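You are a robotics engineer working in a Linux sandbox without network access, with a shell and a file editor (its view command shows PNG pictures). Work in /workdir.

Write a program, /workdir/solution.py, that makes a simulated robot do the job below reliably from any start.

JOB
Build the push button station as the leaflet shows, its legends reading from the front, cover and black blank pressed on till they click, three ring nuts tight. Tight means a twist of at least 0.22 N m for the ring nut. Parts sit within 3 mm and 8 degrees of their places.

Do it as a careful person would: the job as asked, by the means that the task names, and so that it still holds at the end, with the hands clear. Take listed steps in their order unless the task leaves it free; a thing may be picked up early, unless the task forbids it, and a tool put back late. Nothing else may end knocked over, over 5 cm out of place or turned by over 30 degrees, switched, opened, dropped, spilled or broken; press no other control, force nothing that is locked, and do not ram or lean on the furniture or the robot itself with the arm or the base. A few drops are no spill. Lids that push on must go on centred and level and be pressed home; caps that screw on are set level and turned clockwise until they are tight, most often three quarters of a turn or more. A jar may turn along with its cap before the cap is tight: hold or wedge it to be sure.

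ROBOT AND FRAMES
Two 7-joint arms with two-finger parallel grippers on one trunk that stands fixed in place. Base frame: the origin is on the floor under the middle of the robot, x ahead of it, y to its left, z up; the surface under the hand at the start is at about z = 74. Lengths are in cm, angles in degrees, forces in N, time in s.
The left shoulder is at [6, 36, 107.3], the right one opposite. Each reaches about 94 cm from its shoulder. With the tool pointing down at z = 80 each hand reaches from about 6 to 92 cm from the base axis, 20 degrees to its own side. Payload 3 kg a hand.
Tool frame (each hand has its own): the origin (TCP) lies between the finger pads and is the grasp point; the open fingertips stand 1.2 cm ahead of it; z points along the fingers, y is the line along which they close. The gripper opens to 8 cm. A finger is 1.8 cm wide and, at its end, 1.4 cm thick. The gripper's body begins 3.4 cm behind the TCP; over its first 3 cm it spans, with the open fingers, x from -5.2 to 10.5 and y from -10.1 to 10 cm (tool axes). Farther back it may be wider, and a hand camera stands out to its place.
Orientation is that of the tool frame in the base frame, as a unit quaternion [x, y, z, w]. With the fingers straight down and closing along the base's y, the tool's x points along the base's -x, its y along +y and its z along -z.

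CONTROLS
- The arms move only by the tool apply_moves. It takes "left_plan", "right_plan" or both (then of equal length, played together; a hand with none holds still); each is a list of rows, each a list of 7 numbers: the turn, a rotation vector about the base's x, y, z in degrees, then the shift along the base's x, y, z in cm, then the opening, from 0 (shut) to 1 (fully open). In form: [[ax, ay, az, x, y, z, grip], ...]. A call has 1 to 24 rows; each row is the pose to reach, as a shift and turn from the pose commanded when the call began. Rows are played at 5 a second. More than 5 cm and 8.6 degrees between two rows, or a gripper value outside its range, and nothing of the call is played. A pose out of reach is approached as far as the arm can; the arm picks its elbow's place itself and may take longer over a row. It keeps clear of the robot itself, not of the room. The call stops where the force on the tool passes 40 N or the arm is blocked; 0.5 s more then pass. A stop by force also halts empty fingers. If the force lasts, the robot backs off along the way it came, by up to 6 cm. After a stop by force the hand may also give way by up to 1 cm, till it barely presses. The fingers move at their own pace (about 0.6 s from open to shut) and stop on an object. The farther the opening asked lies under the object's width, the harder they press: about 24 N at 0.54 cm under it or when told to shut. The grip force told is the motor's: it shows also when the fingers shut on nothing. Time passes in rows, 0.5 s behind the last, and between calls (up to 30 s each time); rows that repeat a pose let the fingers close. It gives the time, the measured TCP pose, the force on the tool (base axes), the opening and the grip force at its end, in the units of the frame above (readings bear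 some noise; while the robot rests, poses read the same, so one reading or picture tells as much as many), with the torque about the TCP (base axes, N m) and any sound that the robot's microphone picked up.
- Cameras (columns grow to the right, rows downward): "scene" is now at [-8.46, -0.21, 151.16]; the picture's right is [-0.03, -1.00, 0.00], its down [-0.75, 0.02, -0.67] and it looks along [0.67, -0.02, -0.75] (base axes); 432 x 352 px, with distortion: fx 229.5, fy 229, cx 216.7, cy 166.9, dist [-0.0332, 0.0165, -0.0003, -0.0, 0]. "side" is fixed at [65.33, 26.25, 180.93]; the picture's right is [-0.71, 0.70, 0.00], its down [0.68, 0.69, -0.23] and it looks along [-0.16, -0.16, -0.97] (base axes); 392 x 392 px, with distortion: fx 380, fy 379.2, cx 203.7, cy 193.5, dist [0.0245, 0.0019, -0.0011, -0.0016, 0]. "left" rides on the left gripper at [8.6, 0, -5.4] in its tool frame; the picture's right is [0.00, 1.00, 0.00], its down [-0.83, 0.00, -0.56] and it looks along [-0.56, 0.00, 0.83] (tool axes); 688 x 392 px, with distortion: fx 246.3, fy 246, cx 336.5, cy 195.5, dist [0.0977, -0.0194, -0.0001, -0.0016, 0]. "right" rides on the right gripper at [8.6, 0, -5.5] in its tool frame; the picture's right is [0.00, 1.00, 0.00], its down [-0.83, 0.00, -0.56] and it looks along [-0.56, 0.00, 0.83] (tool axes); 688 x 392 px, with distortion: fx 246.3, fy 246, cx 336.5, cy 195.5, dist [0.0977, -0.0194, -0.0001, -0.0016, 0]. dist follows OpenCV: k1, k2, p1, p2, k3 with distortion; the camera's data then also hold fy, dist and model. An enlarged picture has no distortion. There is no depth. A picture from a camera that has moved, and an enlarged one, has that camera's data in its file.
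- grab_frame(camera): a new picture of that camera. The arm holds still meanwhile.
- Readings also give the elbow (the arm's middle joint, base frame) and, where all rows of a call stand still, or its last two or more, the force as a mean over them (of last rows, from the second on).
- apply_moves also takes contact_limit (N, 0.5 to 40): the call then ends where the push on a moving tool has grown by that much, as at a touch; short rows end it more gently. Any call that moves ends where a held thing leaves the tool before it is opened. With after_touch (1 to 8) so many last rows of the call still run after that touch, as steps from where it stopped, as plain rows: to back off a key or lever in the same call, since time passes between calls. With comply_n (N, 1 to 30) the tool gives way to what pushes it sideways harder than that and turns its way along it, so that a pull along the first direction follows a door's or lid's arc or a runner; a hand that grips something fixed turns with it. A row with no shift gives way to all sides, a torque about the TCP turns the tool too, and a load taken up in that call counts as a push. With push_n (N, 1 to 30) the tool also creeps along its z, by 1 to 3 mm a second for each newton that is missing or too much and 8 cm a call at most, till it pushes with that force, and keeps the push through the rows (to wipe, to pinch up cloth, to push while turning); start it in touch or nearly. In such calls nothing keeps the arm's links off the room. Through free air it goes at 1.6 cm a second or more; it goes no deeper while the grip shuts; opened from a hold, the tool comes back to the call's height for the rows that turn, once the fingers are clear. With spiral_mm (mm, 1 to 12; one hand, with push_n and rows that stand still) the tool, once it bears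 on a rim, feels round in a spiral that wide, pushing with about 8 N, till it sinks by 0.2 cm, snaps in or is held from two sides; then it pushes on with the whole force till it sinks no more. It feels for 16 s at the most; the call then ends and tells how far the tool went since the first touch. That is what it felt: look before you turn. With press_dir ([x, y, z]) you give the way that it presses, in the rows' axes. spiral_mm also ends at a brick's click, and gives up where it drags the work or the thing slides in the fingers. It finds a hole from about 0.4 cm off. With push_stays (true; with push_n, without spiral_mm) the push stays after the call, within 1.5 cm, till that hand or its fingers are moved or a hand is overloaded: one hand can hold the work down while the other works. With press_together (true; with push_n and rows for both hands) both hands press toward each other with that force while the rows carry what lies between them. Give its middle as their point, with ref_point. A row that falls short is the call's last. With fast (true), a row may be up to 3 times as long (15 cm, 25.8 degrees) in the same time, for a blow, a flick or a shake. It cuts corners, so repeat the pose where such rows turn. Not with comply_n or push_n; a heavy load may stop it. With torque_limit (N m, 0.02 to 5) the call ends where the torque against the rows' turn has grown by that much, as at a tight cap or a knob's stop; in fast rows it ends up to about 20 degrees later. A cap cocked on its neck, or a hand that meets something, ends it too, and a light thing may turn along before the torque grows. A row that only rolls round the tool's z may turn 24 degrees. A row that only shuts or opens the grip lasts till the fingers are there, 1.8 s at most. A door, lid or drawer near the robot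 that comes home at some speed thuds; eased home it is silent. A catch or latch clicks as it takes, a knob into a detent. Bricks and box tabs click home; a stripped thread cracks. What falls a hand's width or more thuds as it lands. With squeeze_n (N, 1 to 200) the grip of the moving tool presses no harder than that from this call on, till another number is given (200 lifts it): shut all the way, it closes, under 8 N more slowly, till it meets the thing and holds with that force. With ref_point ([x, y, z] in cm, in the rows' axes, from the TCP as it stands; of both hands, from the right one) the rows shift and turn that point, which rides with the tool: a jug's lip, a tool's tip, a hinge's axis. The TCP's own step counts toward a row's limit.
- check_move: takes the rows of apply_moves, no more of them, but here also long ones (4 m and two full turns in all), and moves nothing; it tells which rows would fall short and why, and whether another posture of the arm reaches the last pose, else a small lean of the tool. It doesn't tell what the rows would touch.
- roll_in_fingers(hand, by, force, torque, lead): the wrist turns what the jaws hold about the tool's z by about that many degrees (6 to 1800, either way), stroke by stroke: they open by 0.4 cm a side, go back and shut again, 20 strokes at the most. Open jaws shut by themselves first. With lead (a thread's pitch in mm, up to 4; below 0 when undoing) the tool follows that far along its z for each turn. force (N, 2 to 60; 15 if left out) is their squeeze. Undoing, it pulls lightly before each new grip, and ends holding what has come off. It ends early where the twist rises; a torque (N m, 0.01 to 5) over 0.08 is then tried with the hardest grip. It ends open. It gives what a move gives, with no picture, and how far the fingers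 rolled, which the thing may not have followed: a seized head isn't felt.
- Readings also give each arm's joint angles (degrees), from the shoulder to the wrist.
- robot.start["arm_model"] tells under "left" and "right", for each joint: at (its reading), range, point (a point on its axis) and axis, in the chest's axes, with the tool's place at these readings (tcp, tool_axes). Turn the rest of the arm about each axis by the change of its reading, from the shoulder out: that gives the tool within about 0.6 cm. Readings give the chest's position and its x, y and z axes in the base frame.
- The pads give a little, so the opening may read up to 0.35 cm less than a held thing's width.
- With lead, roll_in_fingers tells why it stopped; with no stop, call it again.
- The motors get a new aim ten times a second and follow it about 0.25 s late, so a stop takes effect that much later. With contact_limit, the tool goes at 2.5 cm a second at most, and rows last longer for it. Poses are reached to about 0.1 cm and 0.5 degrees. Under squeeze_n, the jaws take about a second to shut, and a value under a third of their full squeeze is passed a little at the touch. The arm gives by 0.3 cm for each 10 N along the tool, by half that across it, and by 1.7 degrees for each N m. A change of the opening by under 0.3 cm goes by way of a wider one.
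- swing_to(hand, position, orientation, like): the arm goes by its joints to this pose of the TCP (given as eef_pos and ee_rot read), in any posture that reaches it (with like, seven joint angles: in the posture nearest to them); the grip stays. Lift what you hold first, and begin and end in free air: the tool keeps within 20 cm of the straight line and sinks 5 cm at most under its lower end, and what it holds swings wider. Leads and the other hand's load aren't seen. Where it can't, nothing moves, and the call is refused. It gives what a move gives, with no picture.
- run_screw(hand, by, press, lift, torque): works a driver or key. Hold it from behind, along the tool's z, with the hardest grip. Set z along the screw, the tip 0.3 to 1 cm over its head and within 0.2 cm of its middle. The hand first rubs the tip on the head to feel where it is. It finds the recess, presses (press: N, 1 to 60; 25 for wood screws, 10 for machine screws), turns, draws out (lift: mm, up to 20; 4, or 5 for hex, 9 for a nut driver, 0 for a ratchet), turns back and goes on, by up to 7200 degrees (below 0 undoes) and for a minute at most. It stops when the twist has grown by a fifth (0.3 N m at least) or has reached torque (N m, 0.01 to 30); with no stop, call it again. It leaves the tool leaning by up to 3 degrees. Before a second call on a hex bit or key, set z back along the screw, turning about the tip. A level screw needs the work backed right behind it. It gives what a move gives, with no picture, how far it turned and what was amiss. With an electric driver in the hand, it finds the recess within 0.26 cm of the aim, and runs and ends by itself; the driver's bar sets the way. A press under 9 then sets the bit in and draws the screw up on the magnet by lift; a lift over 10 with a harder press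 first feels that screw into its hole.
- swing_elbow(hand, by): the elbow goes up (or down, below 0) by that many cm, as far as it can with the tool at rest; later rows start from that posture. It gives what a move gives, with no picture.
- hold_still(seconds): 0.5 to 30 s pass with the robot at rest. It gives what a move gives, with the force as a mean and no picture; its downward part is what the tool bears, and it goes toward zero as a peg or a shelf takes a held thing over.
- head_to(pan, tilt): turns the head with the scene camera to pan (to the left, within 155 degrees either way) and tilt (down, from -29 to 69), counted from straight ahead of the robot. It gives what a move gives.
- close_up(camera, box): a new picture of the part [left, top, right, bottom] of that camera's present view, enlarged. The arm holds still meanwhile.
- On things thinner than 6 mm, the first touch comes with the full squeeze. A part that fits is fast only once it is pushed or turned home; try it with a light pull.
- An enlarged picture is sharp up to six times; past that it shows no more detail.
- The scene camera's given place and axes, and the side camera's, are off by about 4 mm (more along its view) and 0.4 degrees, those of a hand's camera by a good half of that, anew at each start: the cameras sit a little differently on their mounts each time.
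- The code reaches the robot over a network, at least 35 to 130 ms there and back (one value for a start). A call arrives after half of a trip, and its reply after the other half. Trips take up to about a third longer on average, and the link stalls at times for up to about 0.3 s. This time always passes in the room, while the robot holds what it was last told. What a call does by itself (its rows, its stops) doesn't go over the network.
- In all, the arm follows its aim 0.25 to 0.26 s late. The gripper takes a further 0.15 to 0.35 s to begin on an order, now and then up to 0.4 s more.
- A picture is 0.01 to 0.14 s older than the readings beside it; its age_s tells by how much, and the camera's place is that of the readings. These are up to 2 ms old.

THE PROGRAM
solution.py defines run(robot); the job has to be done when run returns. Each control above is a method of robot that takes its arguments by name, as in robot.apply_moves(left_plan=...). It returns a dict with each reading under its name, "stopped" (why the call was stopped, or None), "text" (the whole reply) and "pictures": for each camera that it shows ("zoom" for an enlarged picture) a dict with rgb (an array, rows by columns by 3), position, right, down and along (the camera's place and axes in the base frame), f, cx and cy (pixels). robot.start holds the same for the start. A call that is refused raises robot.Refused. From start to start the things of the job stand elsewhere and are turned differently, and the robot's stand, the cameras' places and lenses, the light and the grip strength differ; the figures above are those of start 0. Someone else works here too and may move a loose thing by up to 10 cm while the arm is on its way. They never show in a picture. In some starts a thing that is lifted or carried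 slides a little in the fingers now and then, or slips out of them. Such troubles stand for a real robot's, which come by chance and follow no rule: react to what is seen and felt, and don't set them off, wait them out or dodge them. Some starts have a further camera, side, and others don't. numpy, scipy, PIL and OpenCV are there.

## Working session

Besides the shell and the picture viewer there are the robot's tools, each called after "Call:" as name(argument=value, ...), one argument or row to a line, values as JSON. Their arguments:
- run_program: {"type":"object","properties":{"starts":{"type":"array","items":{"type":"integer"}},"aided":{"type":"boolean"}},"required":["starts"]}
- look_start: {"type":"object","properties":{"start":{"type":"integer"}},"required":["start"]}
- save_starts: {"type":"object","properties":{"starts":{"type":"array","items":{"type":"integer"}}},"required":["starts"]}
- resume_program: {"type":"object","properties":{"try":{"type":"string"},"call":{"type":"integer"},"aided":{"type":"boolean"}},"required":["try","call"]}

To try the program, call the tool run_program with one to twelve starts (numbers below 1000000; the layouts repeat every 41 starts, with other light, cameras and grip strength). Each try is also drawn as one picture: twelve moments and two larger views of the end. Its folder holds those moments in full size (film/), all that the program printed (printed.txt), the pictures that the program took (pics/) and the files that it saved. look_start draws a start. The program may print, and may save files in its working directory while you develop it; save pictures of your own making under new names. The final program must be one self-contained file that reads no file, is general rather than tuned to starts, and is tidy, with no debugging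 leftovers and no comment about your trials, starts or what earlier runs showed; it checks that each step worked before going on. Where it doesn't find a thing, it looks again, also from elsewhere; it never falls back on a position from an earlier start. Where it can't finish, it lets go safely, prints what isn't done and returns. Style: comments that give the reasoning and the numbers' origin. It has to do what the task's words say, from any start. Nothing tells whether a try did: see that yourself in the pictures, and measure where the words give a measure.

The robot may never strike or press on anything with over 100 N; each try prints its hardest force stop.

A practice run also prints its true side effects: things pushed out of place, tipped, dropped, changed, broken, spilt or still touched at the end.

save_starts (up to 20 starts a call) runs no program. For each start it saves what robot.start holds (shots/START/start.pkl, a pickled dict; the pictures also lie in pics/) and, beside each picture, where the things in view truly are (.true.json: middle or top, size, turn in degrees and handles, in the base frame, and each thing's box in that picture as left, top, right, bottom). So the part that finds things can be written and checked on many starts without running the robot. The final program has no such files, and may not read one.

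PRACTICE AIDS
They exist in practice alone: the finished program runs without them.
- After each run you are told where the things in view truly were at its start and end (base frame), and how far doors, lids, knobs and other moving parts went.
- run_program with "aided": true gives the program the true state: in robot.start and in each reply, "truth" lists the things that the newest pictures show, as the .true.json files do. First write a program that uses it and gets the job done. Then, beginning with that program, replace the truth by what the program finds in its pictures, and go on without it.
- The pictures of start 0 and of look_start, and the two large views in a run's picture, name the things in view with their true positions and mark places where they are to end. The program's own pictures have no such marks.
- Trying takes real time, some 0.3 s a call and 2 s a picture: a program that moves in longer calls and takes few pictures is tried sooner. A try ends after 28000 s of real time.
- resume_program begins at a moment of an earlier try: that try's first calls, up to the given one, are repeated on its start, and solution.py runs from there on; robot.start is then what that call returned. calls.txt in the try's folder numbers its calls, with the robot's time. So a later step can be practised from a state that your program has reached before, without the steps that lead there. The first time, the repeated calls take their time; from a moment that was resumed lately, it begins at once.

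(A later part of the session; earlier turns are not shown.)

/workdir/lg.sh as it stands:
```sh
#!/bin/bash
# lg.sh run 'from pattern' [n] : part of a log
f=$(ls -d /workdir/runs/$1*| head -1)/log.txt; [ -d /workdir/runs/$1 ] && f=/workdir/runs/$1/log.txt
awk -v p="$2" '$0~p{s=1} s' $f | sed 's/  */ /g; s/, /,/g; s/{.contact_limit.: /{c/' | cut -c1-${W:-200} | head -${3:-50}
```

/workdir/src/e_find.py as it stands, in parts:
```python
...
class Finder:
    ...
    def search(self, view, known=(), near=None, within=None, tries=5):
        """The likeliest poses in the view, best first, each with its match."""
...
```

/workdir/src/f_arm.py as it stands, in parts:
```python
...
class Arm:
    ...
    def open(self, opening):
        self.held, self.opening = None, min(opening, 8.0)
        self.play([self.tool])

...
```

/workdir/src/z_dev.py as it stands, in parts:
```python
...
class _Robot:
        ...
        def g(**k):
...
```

Call:
run_program(
  starts=[8,11,13,14,15,16,17,18,19,6],
  aided=true,
)

```text
start 8: the program ran to its end; ended at 397 s after 229 calls; force stops 0; side effects: none; picture: runs/028_start8/film.png
truly, at the start (base frame, cm): white button operator middle [35.8, -9.9, 77.4], turned 12.0 degrees; white legend plate middle [44.0, -33.0, 75.9], turned -90.0 degrees; green button operator middle [69.4, 31.9, 77.4], turned 66.0 degrees; green legend plate middle [44.0, -40.0, 75.9], turned -90.0 degrees; red button operator middle [43.5, 7.9, 78.3], turned -96.0 degrees; red legend plate middle [44.0, -26.0, 75.9], turned -90.0 degrees; station cover middle [65.7, -7.7, 76.5], turned -78.0 degrees; ring nut middle [55.0, -27.5, 75.4], turned -90.0 degrees; ring nut middle [59.2, -33.0, 75.4], turned 77.0 degrees;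 ring nut middle [55.0, -39.9, 75.4], turned -90.0 degrees; black hole blank middle [65.0, 12.0, 75.7], turned -90.0 degrees; station box middle [53.0, -7.0, 76.8], turned -90.0 degrees; green kit board middle [54.0, -8.0, 75.0], turned -90.0 degrees
truly, at the end (base frame, cm): white button operator middle [52.6, 1.7, 78.9], turned 90.0 degrees; white legend plate middle [46.0, 15.5, 75.0], turned -180.0 degrees; green button operator middle [52.6, -4.7, 78.9], turned 0.0 degrees; green legend plate middle [44.0, -40.0, 75.9], turned -90.0 degrees; red button operator middle [52.5, -11.3, 78.9], turned 180.0 degrees; red legend plate middle [44.0, -26.0, 75.9], turned -90.0 degrees; station cover middle [53.0, -8.0, 79.1], turned -90.0 degrees; ring nut middle [55.0, -27.5, 75.4], turned -90.0 degrees; ring nut middle [59.2, -33.0, 75.4], turned 77.0 degrees; ring nut middle [55.0, -39.9, 75.4], turned -90.0 degrees; black hole blank middle [65.0, 12.0, 75.7], turned -90.0 degrees; station box middle [53.0, -7.0, 76.8], turned -90.0 degrees; green kit board middle [54.0, -8.0, 75.0], turned -90.0 degrees
Setback: the cover slipped out of the fingers
Setback: the white plate slipped out of the fingers
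Setback: the right arm stopped 6.8 cm and 1 degrees short
Setback: the right arm stopped 55.0 cm and 90 degrees short
Setback: the right arm stopped 54.2 cm and 89 degrees short
Setback: the right arm stopped 53.4 cm and 87 degrees short
Setback: the right arm stopped 52.6 cm and 86 degrees short
Setback: the right arm stopped 51.7 cm and 84 degrees short
Setback: the right arm stopped 50.8 cm and 83 degrees short
Gave up: the right arm stopped 50.8 cm and 83 degrees short
Not done: white plate, green plate, red plate, white nut, green nut, red nut, blank
t 396.9 wall 515

start 11: the program ran to its end; ended at 524 s after 286 calls; force stops 0; side effects: none; picture: runs/028_start11/film.png
truly, at the start (base frame, cm): white button operator middle [36.8, 16.2, 78.3], turned -47.0 degrees; white legend plate middle [39.0, -33.0, 75.9], turned -90.0 degrees; green button operator middle [37.7, 9.4, 78.3], turned 125.0 degrees; green legend plate middle [39.0, -40.0, 75.9], turned -90.0 degrees; red button operator middle [62.5, 22.7, 78.3], turned 36.0 degrees; red legend plate middle [39.0, -26.0, 75.9], turned -90.0 degrees; station cover middle [59.8, -8.0, 76.5], turned -90.0 degrees; ring nut middle [50.0, -27.5, 75.4], turned -90.0 degrees; ring nut middle [55.0, -33.7, 75.4], turned -90.0 degrees; ring nut middle [50.0, -39.9, 75.4], turned -90.0 degrees; black hole blank middle [58.9, 13.5, 75.7], turned 140.0 degrees; station box middle [48.0, -7.0, 76.8], turned -90.0 degrees; green kit board middle [49.0, -8.0, 75.0], turned -90.0 degrees; leaflet middle [77.4, 2.7, 87.3], turned -87.0 degrees
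truly, at the end (base frame, cm): white button operator middle [47.6, 1.7, 78.9], turned 180.0 degrees; white legend plate middle [48.2, 1.8, 79.9], turned -90.0 degrees; green button operator middle [47.6, -4.7, 78.9], turned 90.0 degrees; green legend plate middle [48.2, -4.7, 79.9], turned -90.0 degrees; red button operator middle [47.6, -11.2, 78.9], turned 0.0 degrees; red legend plate middle [48.4, 18.0, 75.0], turned 150.0 degrees; station cover middle [48.0, -8.0, 79.1], turned -90.0 degrees; ring nut middle [50.0, -27.5, 75.4], turned -90.0 degrees; ring nut middle [55.0, -33.7, 75.4], turned -90.0 degrees; ring nut middle [50.0, -39.9, 75.4], turned -90.0 degrees; black hole blank middle [58.9, 13.5, 75.7], turned 140.0 degrees; station box middle [48.0, -7.0, 76.8], turned -90.0 degrees; green kit board middle [49.0, -8.0, 75.0], turned -90.0 degrees; blue work shirt middle [61.7, -57.7, 78.4]; leaflet middle [77.4, 2.7, 87.3], turned -87.0 degrees
Setback: the green operator slipped out of the fingers
Setback: the white plate slipped out of the fingers
Setback: the red plate slipped out of the fingers
Setback: the right arm stopped 3.1 cm and 19 degrees short
Setback: the right arm stopped 50.6 cm and 70 degrees short
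Setback: the right arm stopped 49.7 cm and 69 degrees short
Setback: the right arm stopped 48.8 cm and 67 degrees short
Setback: the right arm stopped 47.9 cm and 66 degrees short
Setback: the right arm stopped 46.9 cm and 65 degrees short
Setback: the right arm stopped 46.1 cm and 64 degrees short
Gave up: the right arm stopped 46.1 cm and 64 degrees short
Not done: red plate, white nut, green nut, red nut, blank
t 523.8 wall 589

start 13: the program ran to its end; ended at 1081 s after 461 calls; force stops 0; side effects: none; picture: runs/028_start13/film.png
truly, at the start (base frame, cm): white button operator middle [49.9, 33.7, 78.3], turned 20.0 degrees; white legend plate middle [44.0, -23.0, 75.9], turned -90.0 degrees; green button operator middle [41.0, 26.2, 78.3], turned 64.0 degrees; green legend plate middle [44.0, -30.0, 75.9], turned -90.0 degrees; red button operator middle [58.1, 36.8, 78.3], turned 162.0 degrees; red legend plate middle [44.0, -16.0, 75.9], turned -90.0 degrees; station cover middle [64.8, 2.0, 76.5], turned -90.0 degrees; ring nut middle [55.0, -17.5, 75.4], turned -90.0 degrees; ring nut middle [60.0, -23.7, 75.4], turned -90.0 degrees; ring nut middle [55.0, -29.9, 75.4], turned -90.0 degrees; black hole blank middle [65.1, 20.7, 75.7], turned -143.0 degrees; station box middle [53.0, 3.0, 76.8], turned -90.0 degrees; green kit board middle [54.0, 2.0, 75.0], turned -90.0 degrees; leaflet middle [82.7, -2.0, 87.3], turned -92.0 degrees
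truly, at the end (base frame, cm): white button operator middle [52.6, 11.7, 79.0], turned 88.0 degrees; white legend plate middle [53.2, 11.7, 79.9], turned -90.0 degrees; green button operator middle [52.6, 5.2, 79.0], turned 88.0 degrees; green legend plate middle [53.2, 5.2, 79.9], turned -90.0 degrees; red button operator middle [52.6, -1.3, 79.0], turned 178.0 degrees; red legend plate middle [53.2, -1.3, 79.9], turned -90.0 degrees; station cover middle [53.0, 2.0, 79.1], turned -90.0 degrees; ring nut middle [52.6, -1.3, 80.6], turned 157.0 degrees; ring nut middle [52.6, 11.7, 80.6], turned -14.0 degrees; ring nut middle [52.6, 5.2, 80.6], turned -148.0 degrees; black hole blank middle [52.5, -7.8, 79.9], turned -158.0 degrees; orange relay middle [61.9, -77.2, 77.7], turned -90.0 degrees
Setback: the red operator slipped out of the fingers
Setback: the green plate slipped out of the fingers
Setback: the red plate slipped out of the fingers
Setback: the blank slipped out of the fingers
The station is built.
t 1081.1 wall 1229

start 14: the program ran to its end; ended at 341 s after 200 calls; force stops 0; side effects: none; picture: runs/028_start14/film.png
truly, at the start (base frame, cm): white button operator middle [64.3, 23.2, 78.3], turned 53.0 degrees; white legend plate middle [39.0, -33.0, 75.9], turned -90.0 degrees; green button operator middle [52.5, 17.6, 78.3], turned 78.0 degrees; green legend plate middle [39.0, -40.0, 75.9], turned -90.0 degrees; red button operator middle [40.0, -10.5, 78.3], turned 77.0 degrees; red legend plate middle [39.0, -26.0, 75.9], turned -90.0 degrees; station cover middle [60.8, -11.8, 76.5], turned -109.0 degrees; ring nut middle [50.0, -27.5, 75.4], turned -90.0 degrees; ring nut middle [55.0, -33.7, 75.4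], turned -90.0 degrees; ring nut middle [50.0, -39.9, 75.4], turned -90.0 degrees; black hole blank middle [60.0, 12.0, 75.7], turned -90.0 degrees; station box middle [48.0, -7.0, 76.8], turned -90.0 degrees; green kit board middle [49.0, -8.0, 75.0], turned -90.0 degrees; leaflet middle [87.1, -19.9, 87.3], turned -73.0 degrees; blue work shirt middle [61.7, -57.7, 78.4]
truly, at the end (base frame, cm): white button operator middle [47.6, 1.8, 78.9], turned 90.0 degrees; white legend plate middle [45.9, 18.0, 75.0], turned 150.0 degrees; green button operator middle [47.6, -4.7, 78.9], turned 90.0 degrees; green legend plate middle [39.0, -40.0, 75.9], turned -90.0 degrees; red button operator middle [47.6, -11.2, 78.9], turned 90.0 degrees; red legend plate middle [39.0, -26.0, 75.9], turned -90.0 degrees; station cover middle [48.0, -8.0, 79.1], turned -90.0 degrees; ring nut middle [50.0, -27.5, 75.4], turned -90.0 degrees; ring nut middle [55.0, -33.7, 75.4], turned -90.0 degrees; ring nut middle [50.0, -39.9, 75.4], turned -90.0 degrees; black hole blank middle [60.0, 12.0, 75.7], turned -90.0 degrees; station box middle [48.0, -7.0, 76.8], turned -90.0 degrees; green kit board middle [49.0, -8.0, 75.0], turned -90.0 degrees; blue work shirt middle [61.7, -57.7, 78.4]; leaflet middle [87.1, -19.9, 87.3], turned -73.0 degrees
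Setback: the white plate slipped out of the fingers
Setback: the right arm stopped 3.1 cm and 19 degrees short
Setback: the right arm stopped 50.4 cm and 70 degrees short
Setback: the right arm stopped 49.6 cm and 68 degrees short
Setback: the right arm stopped 48.6 cm and 67 degrees short
Setback: the right arm stopped 47.8 cm and 66 degrees short
Setback: the right arm stopped 46.9 cm and 65 degrees short
Setback: the right arm stopped 46.0 cm and 64 degrees short
Gave up: the right arm stopped 46.0 cm and 64 degrees short
Not done: white plate, green plate, red plate, white nut, green nut, red nut, blank
t 340.7 wall 461

start 15: the program ran to its end; ended at 1342 s after 578 calls; force stops 0; side effects: none; picture: runs/028_start15/film.png
truly, at the start (base frame, cm): white button operator middle [33.0, 16.0, 78.3], turned 102.0 degrees; white legend plate middle [34.0, -28.0, 75.9], turned -90.0 degrees; green button operator middle [49.8, 39.0, 77.4], turned 168.0 degrees; green legend plate middle [34.0, -35.0, 75.9], turned -90.0 degrees; red button operator middle [58.0, 23.3, 78.3], turned 91.0 degrees; red legend plate middle [34.0, -21.0, 75.9], turned -90.0 degrees; station cover middle [54.8, -3.0, 76.5], turned -90.0 degrees; ring nut middle [46.9, -22.1, 75.4], turned -175.0 degrees; ring nut middle [50.0, -28.7, 75.4], turned -90.0 degrees; ring nut middle [46.9, -35.2, 75.4], turned -26.0 degrees; black hole blank middle [55.0, 17.0, 75.7], turned -90.0 degrees; station box middle [43.0, -2.0, 76.8], turned -90.0 degrees; green kit board middle [44.0, -3.0, 75.0], turned -90.0 degrees; leaflet middle [82.9, 8.8, 87.3], turned -81.0 degrees
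truly, at the end (base frame, cm): white button operator middle [42.6, 6.8, 79.0], turned 178.0 degrees; white legend plate middle [43.2, 6.8, 79.9], turned -90.0 degrees; green button operator middle [42.6, 0.3, 79.0], turned 88.0 degrees; green legend plate middle [43.2, 0.3, 79.9], turned -90.0 degrees; red button operator middle [42.6, -6.2, 79.0], turned 88.0 degrees; red legend plate middle [43.2, -6.2, 79.9], turned -90.0 degrees; station cover middle [43.0, -3.0, 79.1], turned -90.0 degrees; ring nut middle [42.6, 0.3, 80.6], turned 115.0 degrees; ring nut middle [42.6, 6.8, 80.6], turned 168.0 degrees; ring nut middle [42.6, -6.2, 80.6], turned -103.0 degrees; black hole blank middle [42.6, -12.7, 79.9], turned -69.0 degrees; blue work shirt middle [56.7, -52.7, 78.4]; orange relay middle [51.9, -82.2, 77.7], turned -90.0 degrees; blue topped relay middle [51.9, -88.8, 77.7], turned -90.0 degrees; grey timer middle [58.5, -82.2, 77.9], turned -90.0 degrees
Setback: the white operator is no longer where it was
Setback: the white plate does not go in
Setback: the green plate slipped out of the fingers
Setback: the red plate slipped out of the fingers
Setback: the white nut slipped out of the fingers
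Setback: the blank slipped out of the fingers
The station is built.
t 1341.9 wall 1587

start 16: the program ran to its end; ended at 1771 s after 1059 calls; force stops 0; side effects: none; picture: runs/028_start16/film.png
truly, at the start (base frame, cm): white button operator middle [64.1, 11.7, 77.3], turned 56.0 degrees; white legend plate middle [34.0, -43.0, 75.9], turned -90.0 degrees; green button operator middle [42.6, 12.6, 78.3], turned -122.0 degrees; green legend plate middle [34.0, -50.0, 75.9], turned -90.0 degrees; red button operator middle [69.2, 10.5, 77.4], turned -37.0 degrees; red legend plate middle [34.0, -36.0, 75.9], turned -90.0 degrees; station cover middle [54.8, -18.0, 76.5], turned -90.0 degrees; ring nut middle [45.0, -37.5, 75.4], turned -90.0 degrees; ring nut middle [51.2, -40.4, 75.4], turned 27.0 degrees; ring nut middle [44.6, -47.4, 75.4], turned -41.0 degrees; black hole blank middle [55.0, 2.0, 75.7], turned -90.0 degrees; station box middle [43.0, -17.0, 76.8], turned -90.0 degrees; green kit board middle [44.0, -18.0, 75.0], turned -90.0 degrees; leaflet middle [76.5, -18.0, 87.3], turned -89.0 degrees
truly, at the end (base frame, cm): white button operator middle [42.6, -8.2, 79.0], turned -92.0 degrees; white legend plate middle [43.2, -8.2, 79.9], turned -91.0 degrees; green button operator middle [42.6, -14.7, 79.0], turned -92.0 degrees; green legend plate middle [43.2, -14.7, 79.9], turned -90.0 degrees; red button operator middle [42.6, -21.2, 79.0], turned -92.0 degrees; red legend plate middle [43.2, -21.2, 79.9], turned -90.0 degrees; station cover middle [43.0, -17.9, 79.1], turned -90.0 degrees; ring nut middle [42.6, -21.2, 80.6], turned 167.0 degrees; ring nut middle [42.6, -14.7, 80.6], turned 33.0 degrees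; ring nut middle [42.6, -8.2, 80.5], turned -65.0 degrees; black hole blank middle [42.5, -27.7, 79.9], turned 168.0 degrees; blue work shirt middle [56.7, -67.7, 78.4]
Setback: the white operator slipped out of the fingers
Setback: the red operator slipped out of the fingers
Setback: after the white nut, no click from the cover
Setback: the green nut did not get tight
Setback: the green nut did not get tight
Setback: the green nut did not get tight
Setback: the green nut did not get tight
The station is built.
t 1770.8 wall 2945

start 17: the program ran to its end; ended at 1599 s after 691 calls; force stops 0; side effects: none; picture: runs/028_start17/film.png
truly, at the start (base frame, cm): white button operator middle [35.2, 31.8, 78.3], turned 10.0 degrees; white legend plate middle [34.0, -28.0, 75.9], turned -90.0 degrees; green button operator middle [26.5, 17.9, 78.0], turned 129.0 degrees; green legend plate middle [34.0, -35.0, 75.9], turned -90.0 degrees; red button operator middle [34.7, 22.9, 78.3], turned 34.0 degrees; red legend plate middle [34.0, -21.0, 75.9], turned -90.0 degrees; station cover middle [54.8, -3.0, 76.5], turned -90.0 degrees; ring nut middle [46.9, -21.0, 75.4], turned -6.0 degrees; ring nut middle [50.0, -28.7, 75.4], turned -90.0 degrees; ring nut middle [45.0, -34.9, 75.4], turned -90.0 degrees; black hole blank middle [53.4, 14.3, 75.7], turned 163.0 degrees; leaflet middle [77.7, 2.1, 87.3], turned -99.0 degrees; station box middle [43.0, -2.0, 76.8], turned -90.0 degrees; green kit board middle [44.0, -3.0, 75.0], turned -90.0 degrees; blue work shirt middle [56.7, -52.7, 78.4]
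truly, at the end (base frame, cm): white button operator middle [42.6, 6.8, 79.0], turned 88.0 degrees; white legend plate middle [43.2, 6.8, 79.9], turned -90.0 degrees; green button operator middle [42.6, 0.2, 79.0], turned 178.0 degrees; green legend plate middle [43.2, 0.2, 79.9], turned -91.0 degrees; red button operator middle [42.6, -6.2, 79.0], turned -92.0 degrees; red legend plate middle [43.2, -6.3, 79.9], turned -91.0 degrees; station cover middle [43.0, -3.0, 79.1], turned -90.0 degrees; ring nut middle [42.6, 6.8, 80.6], turned -13.0 degrees; ring nut middle [42.6, 0.2, 80.6], turned -16.0 degrees; ring nut middle [42.6, -6.2, 80.6], turned -160.0 degrees; black hole blank middle [42.6, -12.7, 79.9], turned 60.0 degrees; blue work shirt middle [56.7, -52.7, 78.4]; orange relay middle [51.9, -82.2, 77.7], turned -90.0 degrees; blue topped relay middle [51.9, -88.8, 77.7], turned -90.0 degrees; grey timer middle [58.5, -82.2, 77.9], turned -90.0 degrees
Setback: the white operator slipped out of the fingers
Setback: a finger met something on the way to the white operator
Setback: the green operator slipped out of the fingers
Setback: the red operator slipped out of the fingers
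Setback: the green plate slipped out of the fingers
Setback: the red plate does not go in
Setback: the blank slipped out of the fingers
The station is built.
t 1598.6 wall 1923

start 18: the program ran to its end; ended at 1676 s after 737 calls; force stops 0; side effects: none; picture: runs/028_start18/film.png
truly, at the start (base frame, cm): white button operator middle [40.1, 2.2, 77.4], turned 13.0 degrees; white legend plate middle [49.0, -43.0, 75.9], turned -90.0 degrees; green button operator middle [80.6, -9.3, 77.4], turned 0.0 degrees; green legend plate middle [49.0, -50.0, 75.9], turned -90.0 degrees; red button operator middle [49.9, 2.3, 78.3], turned 57.0 degrees; red legend plate middle [49.0, -36.0, 75.9], turned -90.0 degrees; station cover middle [70.0, -28.9, 76.2], turned -73.0 degrees; ring nut middle [60.0, -37.5, 75.4], turned -90.0 degrees; ring nut middle [65.0, -43.7, 75.4], turned -90.0 degrees; ring nut middle [58.7, -47.3, 75.4], turned -136.0 degrees; black hole blank middle [70.0, 2.0, 75.7], turned -90.0 degrees; station box middle [58.0, -17.0, 76.8], turned -90.0 degrees; green kit board middle [59.0, -18.0, 75.0], turned -90.0 degrees; blue work shirt middle [71.7, -67.7, 78.4]
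truly, at the end (base frame, cm): white button operator middle [57.6, -8.2, 79.0], turned -2.0 degrees; white legend plate middle [58.3, -8.2, 79.9], turned -89.0 degrees; green button operator middle [57.6, -14.7, 79.0], turned -92.0 degrees; green legend plate middle [58.2, -14.7, 79.9], turned -89.0 degrees; red button operator middle [57.6, -21.2, 79.0], turned -2.0 degrees; red legend plate middle [58.2, -21.2, 79.9], turned -90.0 degrees; station cover middle [58.0, -18.0, 79.1], turned -90.0 degrees; ring nut middle [57.6, -8.2, 80.6], turned 162.0 degrees; ring nut middle [57.6, -14.7, 80.6], turned -152.0 degrees; ring nut middle [57.6, -21.2, 80.6], turned 165.0 degrees; black hole blank middle [57.6, -27.7, 79.9], turned -8.0 degrees
Setback: a finger met something on the way to the white operator
Setback: the green operator slipped out of the fingers
Setback: a finger met something on the way to the green operator
Setback: a finger met something on the way to the green operator
Setback: a finger met something on the way to the green operator
Setback: the cover slipped out of the fingers
Setback: the white nut slipped out of the fingers
Setback: the blank slipped out of the fingers
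The station is built.
t 1675.5 wall 2113

start 19: the program ran to its end; ended at 1248 s after 522 calls; force stops 0; side effects: none; picture: runs/028_start19/film.png
truly, at the start (base frame, cm): white button operator middle [67.0, 14.1, 75.9], turned -171.0 degrees; white legend plate middle [34.0, -33.0, 75.9], turned -90.0 degrees; green button operator middle [34.6, 1.6, 78.3], turned 61.0 degrees; green legend plate middle [34.0, -40.0, 75.9], turned -90.0 degrees; red button operator middle [62.6, -9.4, 77.4], turned -114.0 degrees; red legend plate middle [34.0, -26.0, 75.9], turned -90.0 degrees; station cover middle [54.8, -8.0, 76.5], turned -90.0 degrees; ring nut middle [45.0, -27.5, 75.4], turned -90.0 degrees; ring nut middle [51.1, -30.9, 75.4], turned -139.0 degrees; ring nut middle [45.0, -39.9, 75.4], turned -90.0 degrees; black hole blank middle [53.6, 12.3, 75.7], turned -137.0 degrees; station box middle [43.0, -7.0, 76.8], turned -90.0 degrees; green kit board middle [44.0, -8.0, 75.0], turned -90.0 degrees; leaflet middle [81.1, -17.1, 87.3], turned -98.0 degrees; blue work shirt middle [56.7, -57.7, 78.4]
truly, at the end (base frame, cm): white button operator middle [42.5, 1.7, 79.0], turned -2.0 degrees; white legend plate middle [43.1, 1.7, 79.9], turned -90.0 degrees; green button operator middle [42.5, -4.8, 79.0], turned -2.0 degrees; green legend plate middle [43.1, -4.8, 79.9], turned -90.0 degrees; red button operator middle [42.5, -11.3, 79.0], turned -92.0 degrees; red legend plate middle [43.1, -11.3, 79.9], turned -89.0 degrees; station cover middle [42.9, -8.1, 79.1], turned -90.0 degrees; ring nut middle [42.5, -11.3, 80.6], turned 21.0 degrees; ring nut middle [42.5, 1.7, 80.6], turned -14.0 degrees; ring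 nut middle [42.5, -4.8, 80.6], turned -14.0 degrees; black hole blank middle [42.5, -17.8, 79.9], turned 106.0 degrees; blue work shirt middle [56.7, -57.7, 78.4]; orange relay middle [51.9, -87.2, 77.7], turned -90.0 degrees
Setback: the white operator slipped out of the fingers
Setback: the white operator slipped out of the fingers
Setback: the green operator slipped out of the fingers
Setback: the red plate slipped out of the fingers
Setback: the red nut slipped out of the fingers
The station is built.
t 1248.1 wall 1584

start 6: the program ran to its end; ended at 1532 s after 681 calls; force stops 0; side effects: none; picture: runs/028_start6/film.png
truly, at the start (base frame, cm): white button operator middle [30.1, 12.1, 78.3], turned -76.0 degrees; white legend plate middle [34.0, -38.0, 75.9], turned -90.0 degrees; green button operator middle [29.5, 18.3, 78.3], turned 120.0 degrees; green legend plate middle [34.0, -45.0, 75.9], turned -90.0 degrees; red button operator middle [64.8, -12.5, 77.4], turned -97.0 degrees; red legend plate middle [34.0, -31.0, 75.9], turned -90.0 degrees; station cover middle [54.8, -13.0, 76.5], turned -90.0 degrees; ring nut middle [45.0, -32.5, 75.4], turned -90.0 degrees; ring nut middle [50.0, -38.7, 75.4], turned -90.0 degrees; ring nut middle [43.9, -40.8, 75.4], turned -85.0 degrees; black hole blank middle [55.0, 7.0, 75.7], turned -90.0 degrees; station box middle [43.0, -12.0, 76.8], turned -90.0 degrees; green kit board middle [44.0, -13.0, 75.0], turned -90.0 degrees; leaflet middle [82.4, -14.1, 87.3], turned -102.0 degrees
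truly, at the end (base frame, cm): white button operator middle [42.6, -3.3, 79.0], turned 88.0 degrees; white legend plate middle [43.2, -3.3, 79.9], turned -89.0 degrees; green button operator middle [42.6, -9.8, 79.0], turned 88.0 degrees; green legend plate middle [43.2, -9.8, 79.9], turned -90.0 degrees; red button operator middle [42.6, -16.3, 79.0], turned 178.0 degrees; red legend plate middle [43.2, -16.3, 79.9], turned -89.0 degrees; station cover middle [43.0, -13.0, 79.1], turned -90.0 degrees; ring nut middle [42.6, -16.3, 80.6], turned 155.0 degrees; ring nut middle [42.6, -3.3, 80.6], turned -67.0 degrees; ring nut middle [42.6, -9.8, 80.6], turned 157.0 degrees; black hole blank middle [42.6, -22.8, 79.9], turned -167.0 degrees; blue work shirt middle [56.7, -62.7, 78.4]
Setback: the white operator slipped out of the fingers
Setback: the green operator slipped out of the fingers
Setback: the white plate slipped out of the fingers
Setback: the green plate slipped out of the fingers
Setback: the red plate slipped out of the fingers
Setback: the white nut slipped out of the fingers
Setback: a finger met something on the way to the white nut
Setback: the green nut slipped out of the fingers
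The station is built.
t 1532.4 wall 1943
```

```bash
cd /workdir; sort -k3 -n tmp/mon.txt | grep Mem | tail -1; grep -v Mem tmp/mon.txt | sort -k6 -n | tail -1; W=260 ./lg.sh 028_start14 'TEST DROP white plate' 70 | grep -vE 'fit#|picture v|settle' | head -42
```

```text
Mem:            3987        2684        1080          13         448        1302
[145 234s] TEST DROP white plate 17 24
[146 239s] carry.move r 21 [48.24 1.77 86.02] y0.2 l0.1 F [0.5,-0.3,-0.8] Tz 0.01 w 5.34 
[147 242s] carry.move r 6 [48.24 1.78 86.03] y0.2 l0.2 F [0.2,0.5,-0.4] Tz 0.0 w 0.0 
[147 242s] SETBACK Setback the white plate slipped out of the fingers
[147 242s] FREE_HANDS (wall 370)
[148 243s] free_hands.open r 1 [48.24 1.78 86.03] y0.2 l0.2 F [-0.1,0.0,-0.1] Tz 0.0 w 1.0 
[148 243s] FIT white plate (wall 371)
[148 243s] LOCATE white plate (wall 371)
[150 245s] travel.move r 5 [45.24 1.72 86.64] y-0.3 l0.3 F [-0.4,0.3,0.0] Tz -0.03 w 1.0 J [-2,26,45,127,-29,38,64] 
[151 245s] HUNT white plate right (wall 373)
[151 245s] sight#69 white plate v31 [0.85,0.0] [41.44 1.65 74.93] h170.7 t0.1 err [-0.06 0.05 0.07] true y-99.0 t180
[153 250s] travel.move r 18 [49.56 -3.21 92.84] y105.0 l0.2 F [0.2,0.2,0.0] Tz 0.0 w 1.0 J [-32,32,71,125,-40,51,-41] 
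[156 254s] travel.move r 20 [51.78 5.49 92.83] y-134.7 l0.5 F [0.3,-0.4,-0.6] Tz -0.01 w 1.0 J [-20,55,76,107,-59,69,-148] 
[157 254s] hunt#73 white plate v[31,32,33] [0.81,0.81,0.81,0.81,0.81,0.81,0.79,0.54,0.0] [41.44 1.63 74.97] h170.8 t0.7 err [-0.06 0.04 0.11] true y-99.0 t180
[157 254s] legend: tilt 1 -> 179
[157 254s] CHOOSE white plate right (wall 396)
[158 254s] plan right pick [41.58 1.62 76.39] y170.9 l30.6 w 4.4 place False STOPOVER
[158 254s] GRIP white plate (wall 406)
[159 274s] travel.move r 17 [38.27 2.21 81.9 ] y171.1 l30.6 F [0.4,0.9,-0.3] Tz 0.0 w 5.57 J [-7,38,61,136,-94,55,-47] 
[160 274s] legend: tilt 180 -> 180
[161 275s] grip.move r 2 [39.94 1.75 79.35] y170.6 l30.1 F [-0.6,0.7,0.3] Tz 0.04 w 5.57 
[162 278s] grip.feel r 9 {c4} [41.65 1.68 76.42] y170.5 l30.6 F [-0.5,1.4,-0.6] Tz 0.01 w 5.57 
[164 280s] grip.feel r 9 {c2} [41.62 1.58 76.43] y170.5 l30.0 F [0.1,-0.2,0.0] Tz 0.0 w 5.57 STOP row 3 (right hand): contact 
[165 282s] take.shut r 1 [41.63 1.57 76.43] y170.5 l30.0 F [0.5,0.8,0.2] Tz -0.02 w 4.3 g31.0 
[165 282s] HAND_OVER right (wall 415)
[166 283s] lift.feel r 5 {c8} [41.67 1.61 79.01] y170.5 l30.0 F [0.3,0.3,-0.4] Tz -0.02 w 4.3 
[169 289s] travel.move r 24 [47.61 -3.83 94.63] y82.9 l66.1 F [0.2,0.1,0.1] Tz -0.01 w 4.3 J [-61,83,74,137,-142,12,32] 
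[170 292s] travel.move r 9 [55.19 -0.16 96.06] y69.9 l75.1 F [0.3,-0.3,0.0] Tz -0.02 w 4.3 J [-49,91,74,119,-132,2,34] 
[171 296s] travel.move l 22 [60.02 12.93 99.88] y-19.5 l75.2 F [0.2,-0.5,-0.4] Tz -0.04 w 6.35 J [6,26,-2,108,69,91,-46] 
[172 298s] hand_over.move l 4 [56.87 4.58 97.59] y-19.5 l75.2 F [1.2,0.5,-0.5] Tz 0.03 w 6.35 
[173 300s] hand_over.feel l 8 {c4} [55.97 2.11 96.9 ] y-19.5 l75.2 F [0.4,0.4,0.1] Tz 0.01 w 6.35 
[176 303s] take.shut l 1 [56. 1.95 96.77] y-20.0 l75.1 F [1.6,-0.9,-1.0] Tz -0.01 w 5.04 g31.3 
[177 305s] let_go.open r 1 [55.15 -0.13 96.09] y69.9 l75.2 F [-0.5,0.2,0.7] Tz 0.01 w 5.62 
[178 306s] hand_over.let_go r 6 [53.93 -3.23 96.93] y69.9 l75.2 F [-0.2,-0.4,0.0] Tz 0.01 w 5.62 
[179 308s] let_go.move r 4 [53.01 -5.94 97.69] y69.7 l75.2 F [0.2,-0.4,-0.6] Tz -0.01 w 5.62 
[180 309s] hand_over.move r 4 [ 48.98 -16.88 100.74] y69.7 l75.2 F [0.0,0.1,-0.6] Tz -0.03 w 5.62 
[181 311s] travel.move r 14 [ 49.01 -16.93 91.07] y69.5 l19.3 F [0.1,-0.4,-0.5] Tz -0.03 w 5.62 J [-2,21,17,117,-162,-33,111] 
[181 311s] SETBACK Setback the right arm stopped 3.1 cm and 19 degrees short
[181 311s] FREE_HANDS (wall 441)
[181 311s] PUT_DOWN left (wall 441)
[183 313s] lift.feel l 5 {c8} [55.98 2.01 99.36] y-20.0 l75.1 F [1.1,0.5,-0.2] Tz 0.02 w 5.04 
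[185 318s] carry.move l 20 [46.01 17.98 78.64] y-29.9 l0.3 F [-0.3,-0.1,0.5] Tz 0.0 w 5.04 
```

```bash
cd /workdir; cat > tq.py <<'E'
import re,sys,glob
for f in sorted(glob.glob(f'runs/{sys.argv[1]}*/log.txt')):
    out=''; 
    for l in open(f):
        if 'FASTEN' in l and 'nut' in l: out+='\n  N'
        if '  roll' in l: m=re.search(r"'stopped': (None|'[^']*').*rolled': ([\d.]+)",l); out+=f" R{float(m[2]):.0f}{'' if m[1]=='None' else '('+m[1][5:12]+')'}"
        if 'tighten.shut' in l: m=re.search(r"Tz (\S+) w (\S+) g(\S+)",l); out+=f" [g{m[3]} w{m[2]} {m[1]}]"
        elif 'fasten.tighten' in l: m=re.search(r"Tz (\S+) w (\S+)",l); out+=f" {float(m[1])*100:.0f}"
        if "'heard'" in l and out: out+=' '+re.search(r"'heard': '([^']*)'",l)[1]
    print(f,re.sub(r'( -?\d){4,}(?= )',' ..',out)[:int(sys.argv[2]) if len(sys.argv)>2 else 900])
E
./py tq.py 028
```

```text
runs/028_start11/log.txt 
runs/028_start13/log.txt 
  N R720 R400(as come) [g38.1 w3.87 0.04] 32 37
  N R720 R390(as come) [g37.8 w3.72 0.04] 39 37
  N R720 R426(urns to) [g37.5 w3.75 -0.26] 1 31 29 snap
runs/028_start14/log.txt 
runs/028_start15/log.txt 
  N R720 R410(as come) pop [g29.1 w3.89 -0.2] -13 -15 snap -28 pop -2 39 snap 34 pop snap
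  N R720 R408(urns to) [g28.6 w3.8 -0.11] -12 -4 51 43
  N R720 R385(as come) [g29.1 w3.82 -0.15] -11 25 42 snap
runs/028_start16/log.txt 
  N R41(as come) pop [g36.4 w3.69 -0.06] .. R720 R328(as come) [g35.5 w3.72 -0.29] -7 1 snap 45 pop 34 snap pop snap pop snap
  N R110(as come) pop [g36.5 w3.72 -0.01] .. snap 2 pop .. R11(as come) [g36.1 w3.76 -0.02] .. R11(as come) snap pop [g36.8 w3.75 -0.02] .. snap -1 pop .. 3
  N R11(as come) [g35.6 w3.72 -0.02] 1 1 snap 3 pop .. snap 1 pop 3 1 R11(as come) [g36.1 w3.73 0.01] .. snap -3 pop .. R21(as come) [g36.6 w3.71 0.0] .. snap 4 pop 1 2 snap 1 pop .. snap 2 pop 0 0 snap 4 pop .. 5
  N R11(as come) [g35.9 w3.93 0.02] .. R11(as come) [g35.7 w3.81 0.0] .. snap 2 pop .. R21(as come) [g35.7 w3.74 -0.01] .. 1
  N R21(as come) [g36.0 w3.74 0.0] .. snap 4 pop .. R21(as come) [g36.4 w3.72 0.0] .. snap R11(as come) pop [g35.8 w3.75 -0.01] .. snap 5 pop .. snap 0 pop 3 0
  N R11(as come) [g36.1 w3.73 -0.02] .. R1(as come) snap [g36.1 w3.76 -0.03] .. pop 1 -2 R30(as come) snap [g35.6 w3.
runs/028_start17/log.txt 
  N R720 R400(as come) [g43.4 w3.98 0.06] 28 22 21 9 4 2 -18 -19 38 31
  N R720 R438(as come) pop [g42.8 w3.98 -0.04] 46 snap 30
  N R720 R426(urns to) [g42.5 w3.8 -0.07] -13 4 29 27 snap
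runs/028_start18/log.txt 
  N R720 R384(urns to) [g24.6 w3.72 -0.11] 56
  N R720 R383(urns to) [g25.0 w3.76 0.12] 58
  N R720 R380(as come) [g25.2 w3.91 -0.06] -2 -8 -15 -15 17 20 33 34 snap
runs/028_start19/log.txt 
  N R720 R437(as come) snap [g26.7 w3.73 -0.02] 29 27
  N R720 R383(as come) [g27.1 w3.91 -0.05] 4 -2 -12 21 41
  N R720 R382(urns to) [g26.4 w3.81 -0.16] -9 4 44 43 snap
runs/028_start6/log.txt 
  N R720 R424(urns to) [g43.0 w3.79 -0.22] -28 -1 38 35
  N R720 R424(urns to) [g43.1 w3.8 -0.28] pop -29 2 41 snap 35
  N R480(as come) [g42.4 w3.74 0.01] .. R613(urns to) [g42.6 w3.82 -0.34] -24 -3 38 34 snap
runs/028_start8/log.txt 
```

```bash
cd /workdir; grep -h "urns to" runs/028_start6/log.txt | head -1 | cut -c1-250; W=210 ./lg.sh 028_start16 'FIT white nut' 1200 | grep -vE 'picture v|settle|  text|travel|wide|let_go|check' | awk '/tighten r/{n++; if(n%14!=1) next} {print}' | sed -E 's/it has come off its thread and is still held/OFF/' | head -95
```

```text
[512 1070s]   roll 720 [42.74, -3.33, 82.02] {'stopped': 'it turns too hard, or the strokes slip, at about 0.81 N m', 't': 1070.1, 'fingers rolled': 424.0, 'strokes': 7} w 5.77
[295 522s] FIT white nut (wall 620)
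[295 522s] LOCATE white nut (wall 620)
[300 534s] sight#122 white nut v51 [0.47,0.45] [ 44.61 -47.31 74.97] h94.3 t0.0 err [0.01 0.09 0.07] true y-41.0 t0
[300 534s] fit#123 see_neighbours white nut v[51] q0.66 d[-0.09 -0.2 0.22] r[-0.51 0.77 0.85] -> [ 51.18 -40.3 75.06] h-61.1 t1.1 err [-0.01 0.1 0.16] true y27.0 t0
[300 534s] fit#124 see_neighbours white nut v[51] q0.62 d[-0.15 0.01 0.14] r[ 0.16 -0.1 0.03] -> [ 44.97 -37.43 75.03] h89.8 t0.9 err [-0.02 0.07 0.13] true y-90.0 t0
[300 534s] CHOOSE white nut right (wall 628)
[301 534s] plan right pick [ 44.61 -47.31 76.35] y49.3 l0.0 w 3.8 place ('[42.62 -8.28 81.43] y44.8 l0.0',0) FINAL
[301 534s] GRIP white nut (wall 629)
[303 538s] fit#125 grip white nut v[52] q0.55 d[ 0.02 -0.03 -0.01] r[-0.39 0.21 -0.46] -> [ 44.63 -47.34 74.97] h93.8 t0.5 err [0.03 0.06 0.06] true y-41.0 t0
[303 538s] fit#126 best_fit white nut v[51,52] q0.58 d[0.04 0.01 0. ] r[ 0. -0. -0.44] -> [ 44.66 -47.3 74.9 ] h93.8 t0.0 err [0.06 0.1 0. ] true y-41.0 t0
[304 540s] grip.move r 2 [ 44.46 -47.26 79.95] y49.2 l0.2 F [-0.5,-1.0,-0.9] Tz -0.01 w 5.02 
[305 542s] grip.feel r 10 {c4} [ 44.96 -47.31 76.19] y48.8 l0.0 F [-0.5,0.1,0.0] Tz 0.01 w 5.02 
[308 546s] take.shut r 1 [ 44.67 -47.33 76.3 ] y48.7 l0.3 F [0.0,-1.0,0.7] Tz 0.05 w 3.74 g35.5 
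[308 546s] INSERT white nut (wall 636)
[309 548s] lift.feel r 5 {c8} [ 44.66 -47.32 78.75] y48.7 l0.3 F [-0.4,-0.3,0.1] Tz -0.02 w 3.68 
[311 554s] carry.move r 24 [42.62 -8.24 86.98] y44.7 l0.3 F [-0.2,-0.3,0.2] Tz -0.05 w 3.69 
[312 555s] carry.move r 2 [42.64 -8.24 86.65] y44.7 l0.3 F [0.1,-1.2,-0.7] Tz -0.02 w 3.69 
[313 555s] fit#128 best_fit white nut v[53] q0.21 d[0.04 0.06 0.01] r[0.01 0.06 0.39] -> [42.64 -8.24 85.27] h89.5 t0.2 err [0.14 0.06 0.47] true y-45.0 t2
[313 555s] fit#130 see_station station v[53] q0.51 d[ 0.07 0.08 -0. ] r[ 0. -0. -0.23] -> [ 43.05 -17.98 74.9 ] h-0.4 t0.0 err [ 0.06 0.01 -0. ] true y-90.0 t0
[313 555s] fit#131 aim white operator v[53] q0.57 d[-0.02 -0.03 -0. ] r[ 0.34 -0.06 0. ] -> [42.71 -8.21 75.52] h-0.4 t0.3 err [0.01 0.07 0.02] true y-90.0 t0
[314 556s] lower.move r 2 [42.83 -8.2 86.65] y44.2 l2.6 F [0.3,0.0,0.0] Tz -0.03 w 3.69 
[315 558s] lower.feel r 8 {c4} [42.86 -8.15 83.49] y44.7 l2.3 F [0.2,-0.5,-1.6] Tz 0.01 w 3.69 
[321 566s] lower.feel r 13 {c4} [42.84 -8.12 83.13] y44.6 l2.3 F [-0.2,-0.2,0.8] Tz -0.01 w 3.69 STOP row 7 (right hand): contact 
[322 568s] lower.press r 6 {'push_n': 5,'press_dir': [0,0,-1]} [42.79 -8.11 82.25] y44.6 l2.4 F [-4.1,-2.2,6.3] Tz -0.02 w 3.69 
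[322 568s] FASTEN white nut right (wall 655)
[323 570s] fasten.press r 6 {'push_n': 4,'press_dir': [0,0,-1]} [42.8 -8.1 82.25] y44.6 l2.4 F [-4.1,-1.0,5.3] Tz -0.03 w 3.69 
[324 574s] roll 720 [42.84,-8.1,82.24] {'stopped': 'OFF','t': 573.6,'heard': 'pop','fingers rolled': 41.0,'strokes': 1} w 3.71
[324 574s] text t: 573.6 | left_eef_pos: [28.89,62.99,105.31] | left_ee_rot: [0.003,1.0,0.002,0.001] | left_wrist_force: [-0.7,-0.7,0.6] | left_ft_torque: [0.01,-0.01,-0.01] | left_gripper_width: 5.13 | left_fi
[325 575s] run_down.open r 1 [42.84 -8.1 82.25] y3.8 l2.0 F [-0.9,-0.3,-1.2] Tz -0.01 w 5.63 
[326 578s] tighten.unroll r 11 [42.92 -8.08 82.35] y52.7 l2.2 F [0.3,0.6,0.2] Tz 0.0 w 5.63 g0.2 
[327 579s] tighten.shut r 1 [42.87 -8.07 82.36] y52.6 l2.2 F [-0.5,2.4,2.9] Tz -0.06 w 3.69 g36.4 
[328 580s] fasten.tighten r 2 [42.88 -8.06 82.34] y50.9 l2.0 F [-0.4,0.9,2.4] Tz -0.01 w 3.7 g36.4 
[342 594s] fasten.tighten r 2 [42.88 -8.07 82.3 ] y22.7 l1.9 F [0.5,-1.5,3.0] Tz 0.01 w 3.69 g36.2 
[356 609s] fasten.tighten r 2 [42.89 -8.14 82.32] y-5.3 l2.2 F [0.4,-1.7,3.3] Tz 0.06 w 3.69 g35.8 
[357 610s] tighten.open r 1 [42.9 -8.14 82.22] y-5.3 l2.2 F [0.1,0.1,-0.2] Tz 0.0 w 5.63 g0.1 
[358 667s] roll 720 [42.74,-8.05,82.12] {'stopped': None,'t': 666.9,'fingers rolled': 720.0,'strokes': 6} w 5.73
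[359 712s] roll 720 [42.88,-8.07,82.04] {'stopped': 'OFF','t': 712.0,'fingers rolled': 328.0,'strokes': 6} w 3.67
[359 712s] text t: 712.0 | left_eef_pos: [28.88,62.99,105.32] | left_ee_rot: [0.003,1.0,0.002,0.001] | left_wrist_force: [-0.6,0.5,-0.6] | left_ft_torque: [0.03,-0.02,0.03] | left_gripper_width: 5.13 | left_fin
[360 713s] run_down.open r 1 [42.88 -8.07 82.03] y25.5 l2.0 F [0.3,-0.4,-0.3] Tz -0.02 w 5.58 
[361 716s] tighten.unroll r 11 [42.9 -8.06 82.03] y29.1 l2.3 F [0.0,0.8,0.5] Tz 0.02 w 5.58 g0.1 
[362 717s] tighten.shut r 1 [42.91 -8.05 82.04] y28.7 l2.3 F [-0.9,0.1,-0.5] Tz -0.29 w 3.72 g35.5 
[367 723s] tighten.open r 1 [42.87 -8.08 82.02] y23.3 l2.2 F [0.2,0.0,-0.3] Tz 0.0 w 5.56 g0.0 
[370 727s] SITS white nut right (wall 834)
[371 727s] fit#132 see_station station v[54] q0.67 d[-0.06 0.06 0.01] r[-0. -0. 0.2] -> [ 43. -17.93 74.91] h-0.2 t0.0 err [-0. 0.07 0.01] true y-90.0 t0
[371 727s] fit#133 best_fit white nut v[54] q0.55 d[ 0.05 -0.04 -0.02] r[ 0. 0.14 -11.29] -> [42.69 -8.18 80.03] h78.3 t0.1 err [0.09 0.02 0.03] true y-65.0 t0
[371 727s] TOUCH cover (wall 835)
[373 734s] swing right [-36.4,-34.5,-12.6,153.8,-8.3,60.4,-42.8] None
[377 745s] touch.feel l 7 {c3} [ 43.25 -17.91 81.54] y-90.0 l0.2 F [0.5,0.2,-1.7] Tz 0.02 w 0.54 
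[381 750s] touch.feel l 11 {c3} [ 42.98 -17.98 81.16] y-90.0 l0.2 F [-0.6,0.5,1.0] Tz -0.04 w 0.54 STOP row 7 (left hand): contact {'heard': 'snap'}
[382 752s] latch.press l 8 {'push_n': 6,'press_dir': [0,0,-1]} [ 42.99 -17.99 81.16] y-90.0 l0.0 F [-1.3,3.1,6.7] Tz 0.02 w 0.52 
[383 754s] latch.move l 9 [ 42.89 -17.94 84.96] y-90.0 l0.2 F [0.9,0.6,1.6] Tz -0.03 w 0.53 {'heard': 'pop'}
[383 754s] TOUCH cover (wall 857)
[386 759s] touch.feel l 5 {c3} [ 42.96 -17.86 81.71] y-90.0 l0.1 F [0.3,0.6,-0.5] Tz 0.0 w 0.53 
[388 762s] touch.feel l 12 {c3} [ 43.03 -17.94 81.17] y-90.0 l0.2 F [0.6,0.0,-0.9] Tz 0.02 w 0.53 STOP row 7 (left hand): contact 
[389 764s] latch.press l 8 {'push_n': 10,'press_dir': [0,0,-1]} [ 43.07 -17.94 81.17] y-90.0 l0.0 F [-2.5,4.9,10.3] Tz 0.01 w 0.5 {'heard': 'snap'}
[390 767s] latch.move l 9 [ 43.08 -17.98 84.63] y-90.0 l0.2 F [0.2,0.0,-0.1] Tz -0.03 w 0.51 {'heard': 'pop'}
[390 767s] FREE_HANDS (wall 871)
[391 770s] persist.free_hands l 6 {c15} [ 43.11 -17.98 90.69] y-90.0 l0.2 F [0.6,-0.8,0.3] Tz 0.02 w 0.51 
[391 770s] TOUCH cover (wall 873)
[394 775s] touch.feel l 6 {c3} [ 42.98 -18.04 81.54] y-90.0 l0.2 F [-0.8,-0.1,-0.7] Tz -0.01 w 0.51 
[396 778s] touch.feel l 11 {c3} [ 42.98 -17.92 81.18] y-89.9 l0.3 F [0.0,0.9,1.2] Tz 0.01 w 0.51 STOP row 6 (left hand): contact {'heard': 'snap'}
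[397 780s] latch.press l 8 {'push_n': 6,'press_dir': [0,0,-1]} [ 42.99 -17.92 81.18] y-89.9 l0.2 F [-1.2,3.9,6.1] Tz -0.02 w 0.5 
[398 782s] latch.move l 9 [ 42.96 -17.88 84.88] y-90.0 l0.3 F [-0.4,0.1,-0.1] Tz 0.01 w 0.54 
[398 782s] FIT green nut (wall 884)
[398 782s] LOCATE green nut (wall 884)
[403 794s] sight#135 white nut v55 [0.5,0.48] [ 51.25 -40.3 74.91] h118.0 t0.1 err [0.05 0.1 0.01] true y27.0 t0
[403 794s] fit#136 see_neighbours white nut v[55] q0.71 d[ 0.01 0.04 -0.15] r[ 0.17 -0.16 1.19] -> [ 44.99 -37.39 74.88] h90.9 t0.8 err [-0.01 0.1 -0.02] true y-90.0 t0
[403 794s] CHOOSE green nut right (wall 892)
[404 794s] plan right pick [ 51.25 -40.3 76.29] y-17.0 l0.1 w 3.8 place ('[ 42.61 -14.67 81.43] y-0.2 l0.0',0) FINAL
[404 794s] GRIP green nut (wall 893)
[406 797s] fit#137 grip white nut v[56] q0.69 d[-0.06 0.02 0.08] r[-0. -0.39 -0.83] -> [ 51.19 -40.28 74.99] h117.2 t0.3 err [-0.01 0.12 0.09] true y27.0 t0
[406 797s] fit#138 best_fit white nut v[55,56] q0.61 d[-0.01 0.01 0.01] r[-0. -0. -0.83] -> [ 51.24 -40.3 74.91] h117.2 t0.0 err [0.04 0.1 0.01] true y27.0 t0
[407 799s] grip.move r 2 [ 51.28 -40.38 79.72] y-17.6 l0.5 F [1.2,-0.2,-0.4] Tz -0.02 w 4.98 
[408 801s] grip.feel r 9 {c4} [ 51.11 -40.23 76.44] y-18.1 l0.2 F [0.2,0.6,0.5] Tz -0.01 w 4.98 
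[412 806s] take.shut r 1 [ 51.27 -40.32 76.31] y-17.6 l0.2 F [-0.5,0.0,0.6] Tz 0.0 w 3.75 g37.1 
[412 806s] INSERT green nut (wall 901)
[413 808s] lift.feel r 5 {c8} [ 51.42 -40.33 78.75] y-17.6 l0.2 F [-0.5,0.9,-0.3] Tz -0.05 w 3.75 
[415 812s] carry.move r 16 [ 42.61 -14.74 86.82] y-0.2 l0.4 F [-0.4,-0.2,-0.3] Tz 0.0 w 3.75 
[416 812s] fit#140 best_fit white nut v[57] q0.56 d[-0.08 0.05 -0.03] r[-0.07 -0.41 0.27] -> [ 42.66 -14.7 85.5 ] h134.1 t0.6 err [ 0.06 -0. -0. ] true y44.0 t0
[416 812s] fit#142 see_station station v[57] q0.64 d[-0.01 0.03 0.03] r[ 0. -0. -0.01] -> [ 42.99 -17.89 74.93] h-0.3 t0.0 err [-0.01 0.11 0.03] true y-90.0 t0
[416 812s] fit#143 aim green operator v[57] q0.67 d[0.03 0. 0.01] r[ 0.02 0. -0. ] -> [ 42.63 -14.63 75.53] h-0.3 t0.0 err [-0.07 0.07 0.03] true y-90.0 t0
[417 814s] lower.move r 2 [ 42.62 -14.64 86.82] y0.2 l0.7 F [0.7,-0.6,-0.3] Tz 0.02 w 3.75 
[418 816s] lower.feel r 10 {c4} [ 42.43 -14.6 83.2 ] y0.2 l0.3 F [0.4,0.1,0.1] Tz 0.02 w 3.75 
[424 825s] lower.feel r 14 {c4} [ 42.62 -14.72 81.82] y0.2 l0.3 F [-0.4,0.9,-0.9] Tz 0.02 w 3.75 STOP row 14 (right hand): contact 
[424 825s] FASTEN green nut right (wall 924)
[425 827s] fasten.press r 6 {'push_n': 4,'press_dir': [0,0,-1]} [ 42.63 -14.71 81.81] y0.1 l0.3 F [-2.3,0.1,5.3] Tz 0.0 w 3.75 
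[426 833s] roll 720 [42.69,-14.69,81.76] {'stopped': 'OFF','t': 833.2,'heard': 'pop','fingers rolled': 110.0,'strokes': 2} w 3.77
[426 833s] text t: 833.2 | left_eef_pos: [28.95,62.78,105.32] | left_ee_rot: [0.0,1.0,0.0,-0.003] | left_wrist_force: [0.1,0.4,0.3] | left_ft_torque: [0.0,0.04,0.01] | left_gripper_width: 0.54 | left_finger_for
[427 835s] run_down.open r 1 [ 42.69 -14.69 81.76] y-110.0 l0.5 F [1.3,0.5,0.4] Tz 0.03 w 5.65 
[428 838s] tighten.unroll r 11 [ 42.7 -14.59 81.6 ] y29.1 l0.2 F [0.0,-0.1,-0.1] Tz -0.03 w 5.65 g0.0 
[429 839s] tighten.shut r 1 [ 42.72 -14.6 81.62] y28.9 l0.2 F [1.0,-0.6,1.0] Tz -0.01 w 3.72 g36.5 
[439 850s] fasten.tighten r 2 [ 42.75 -14.66 81.58] y9.3 l0.3 F [-0.1,-0.1,0.5] Tz 0.05 w 3.72 g35.9 
[453 864s] fasten.tighten r 2 [ 42.74 -14.7 81.58] y-19.0 l0.4 F [0.4,0.5,0.2] Tz 0.0 w 3.72 g36.1 
[459 871s] tighten.open r 1 [ 42.75 -14.58 81.59] y-28.9 l0.3 F [0.3,0.8,0.0] Tz 0.02 w 5.63 g0.1 
[460 875s] roll 720 [42.72,-14.67,81.57] {'stopped': 'OFF','t': 875.0,'fingers rolled': 11.0,'strokes': 1} w 3.75
```

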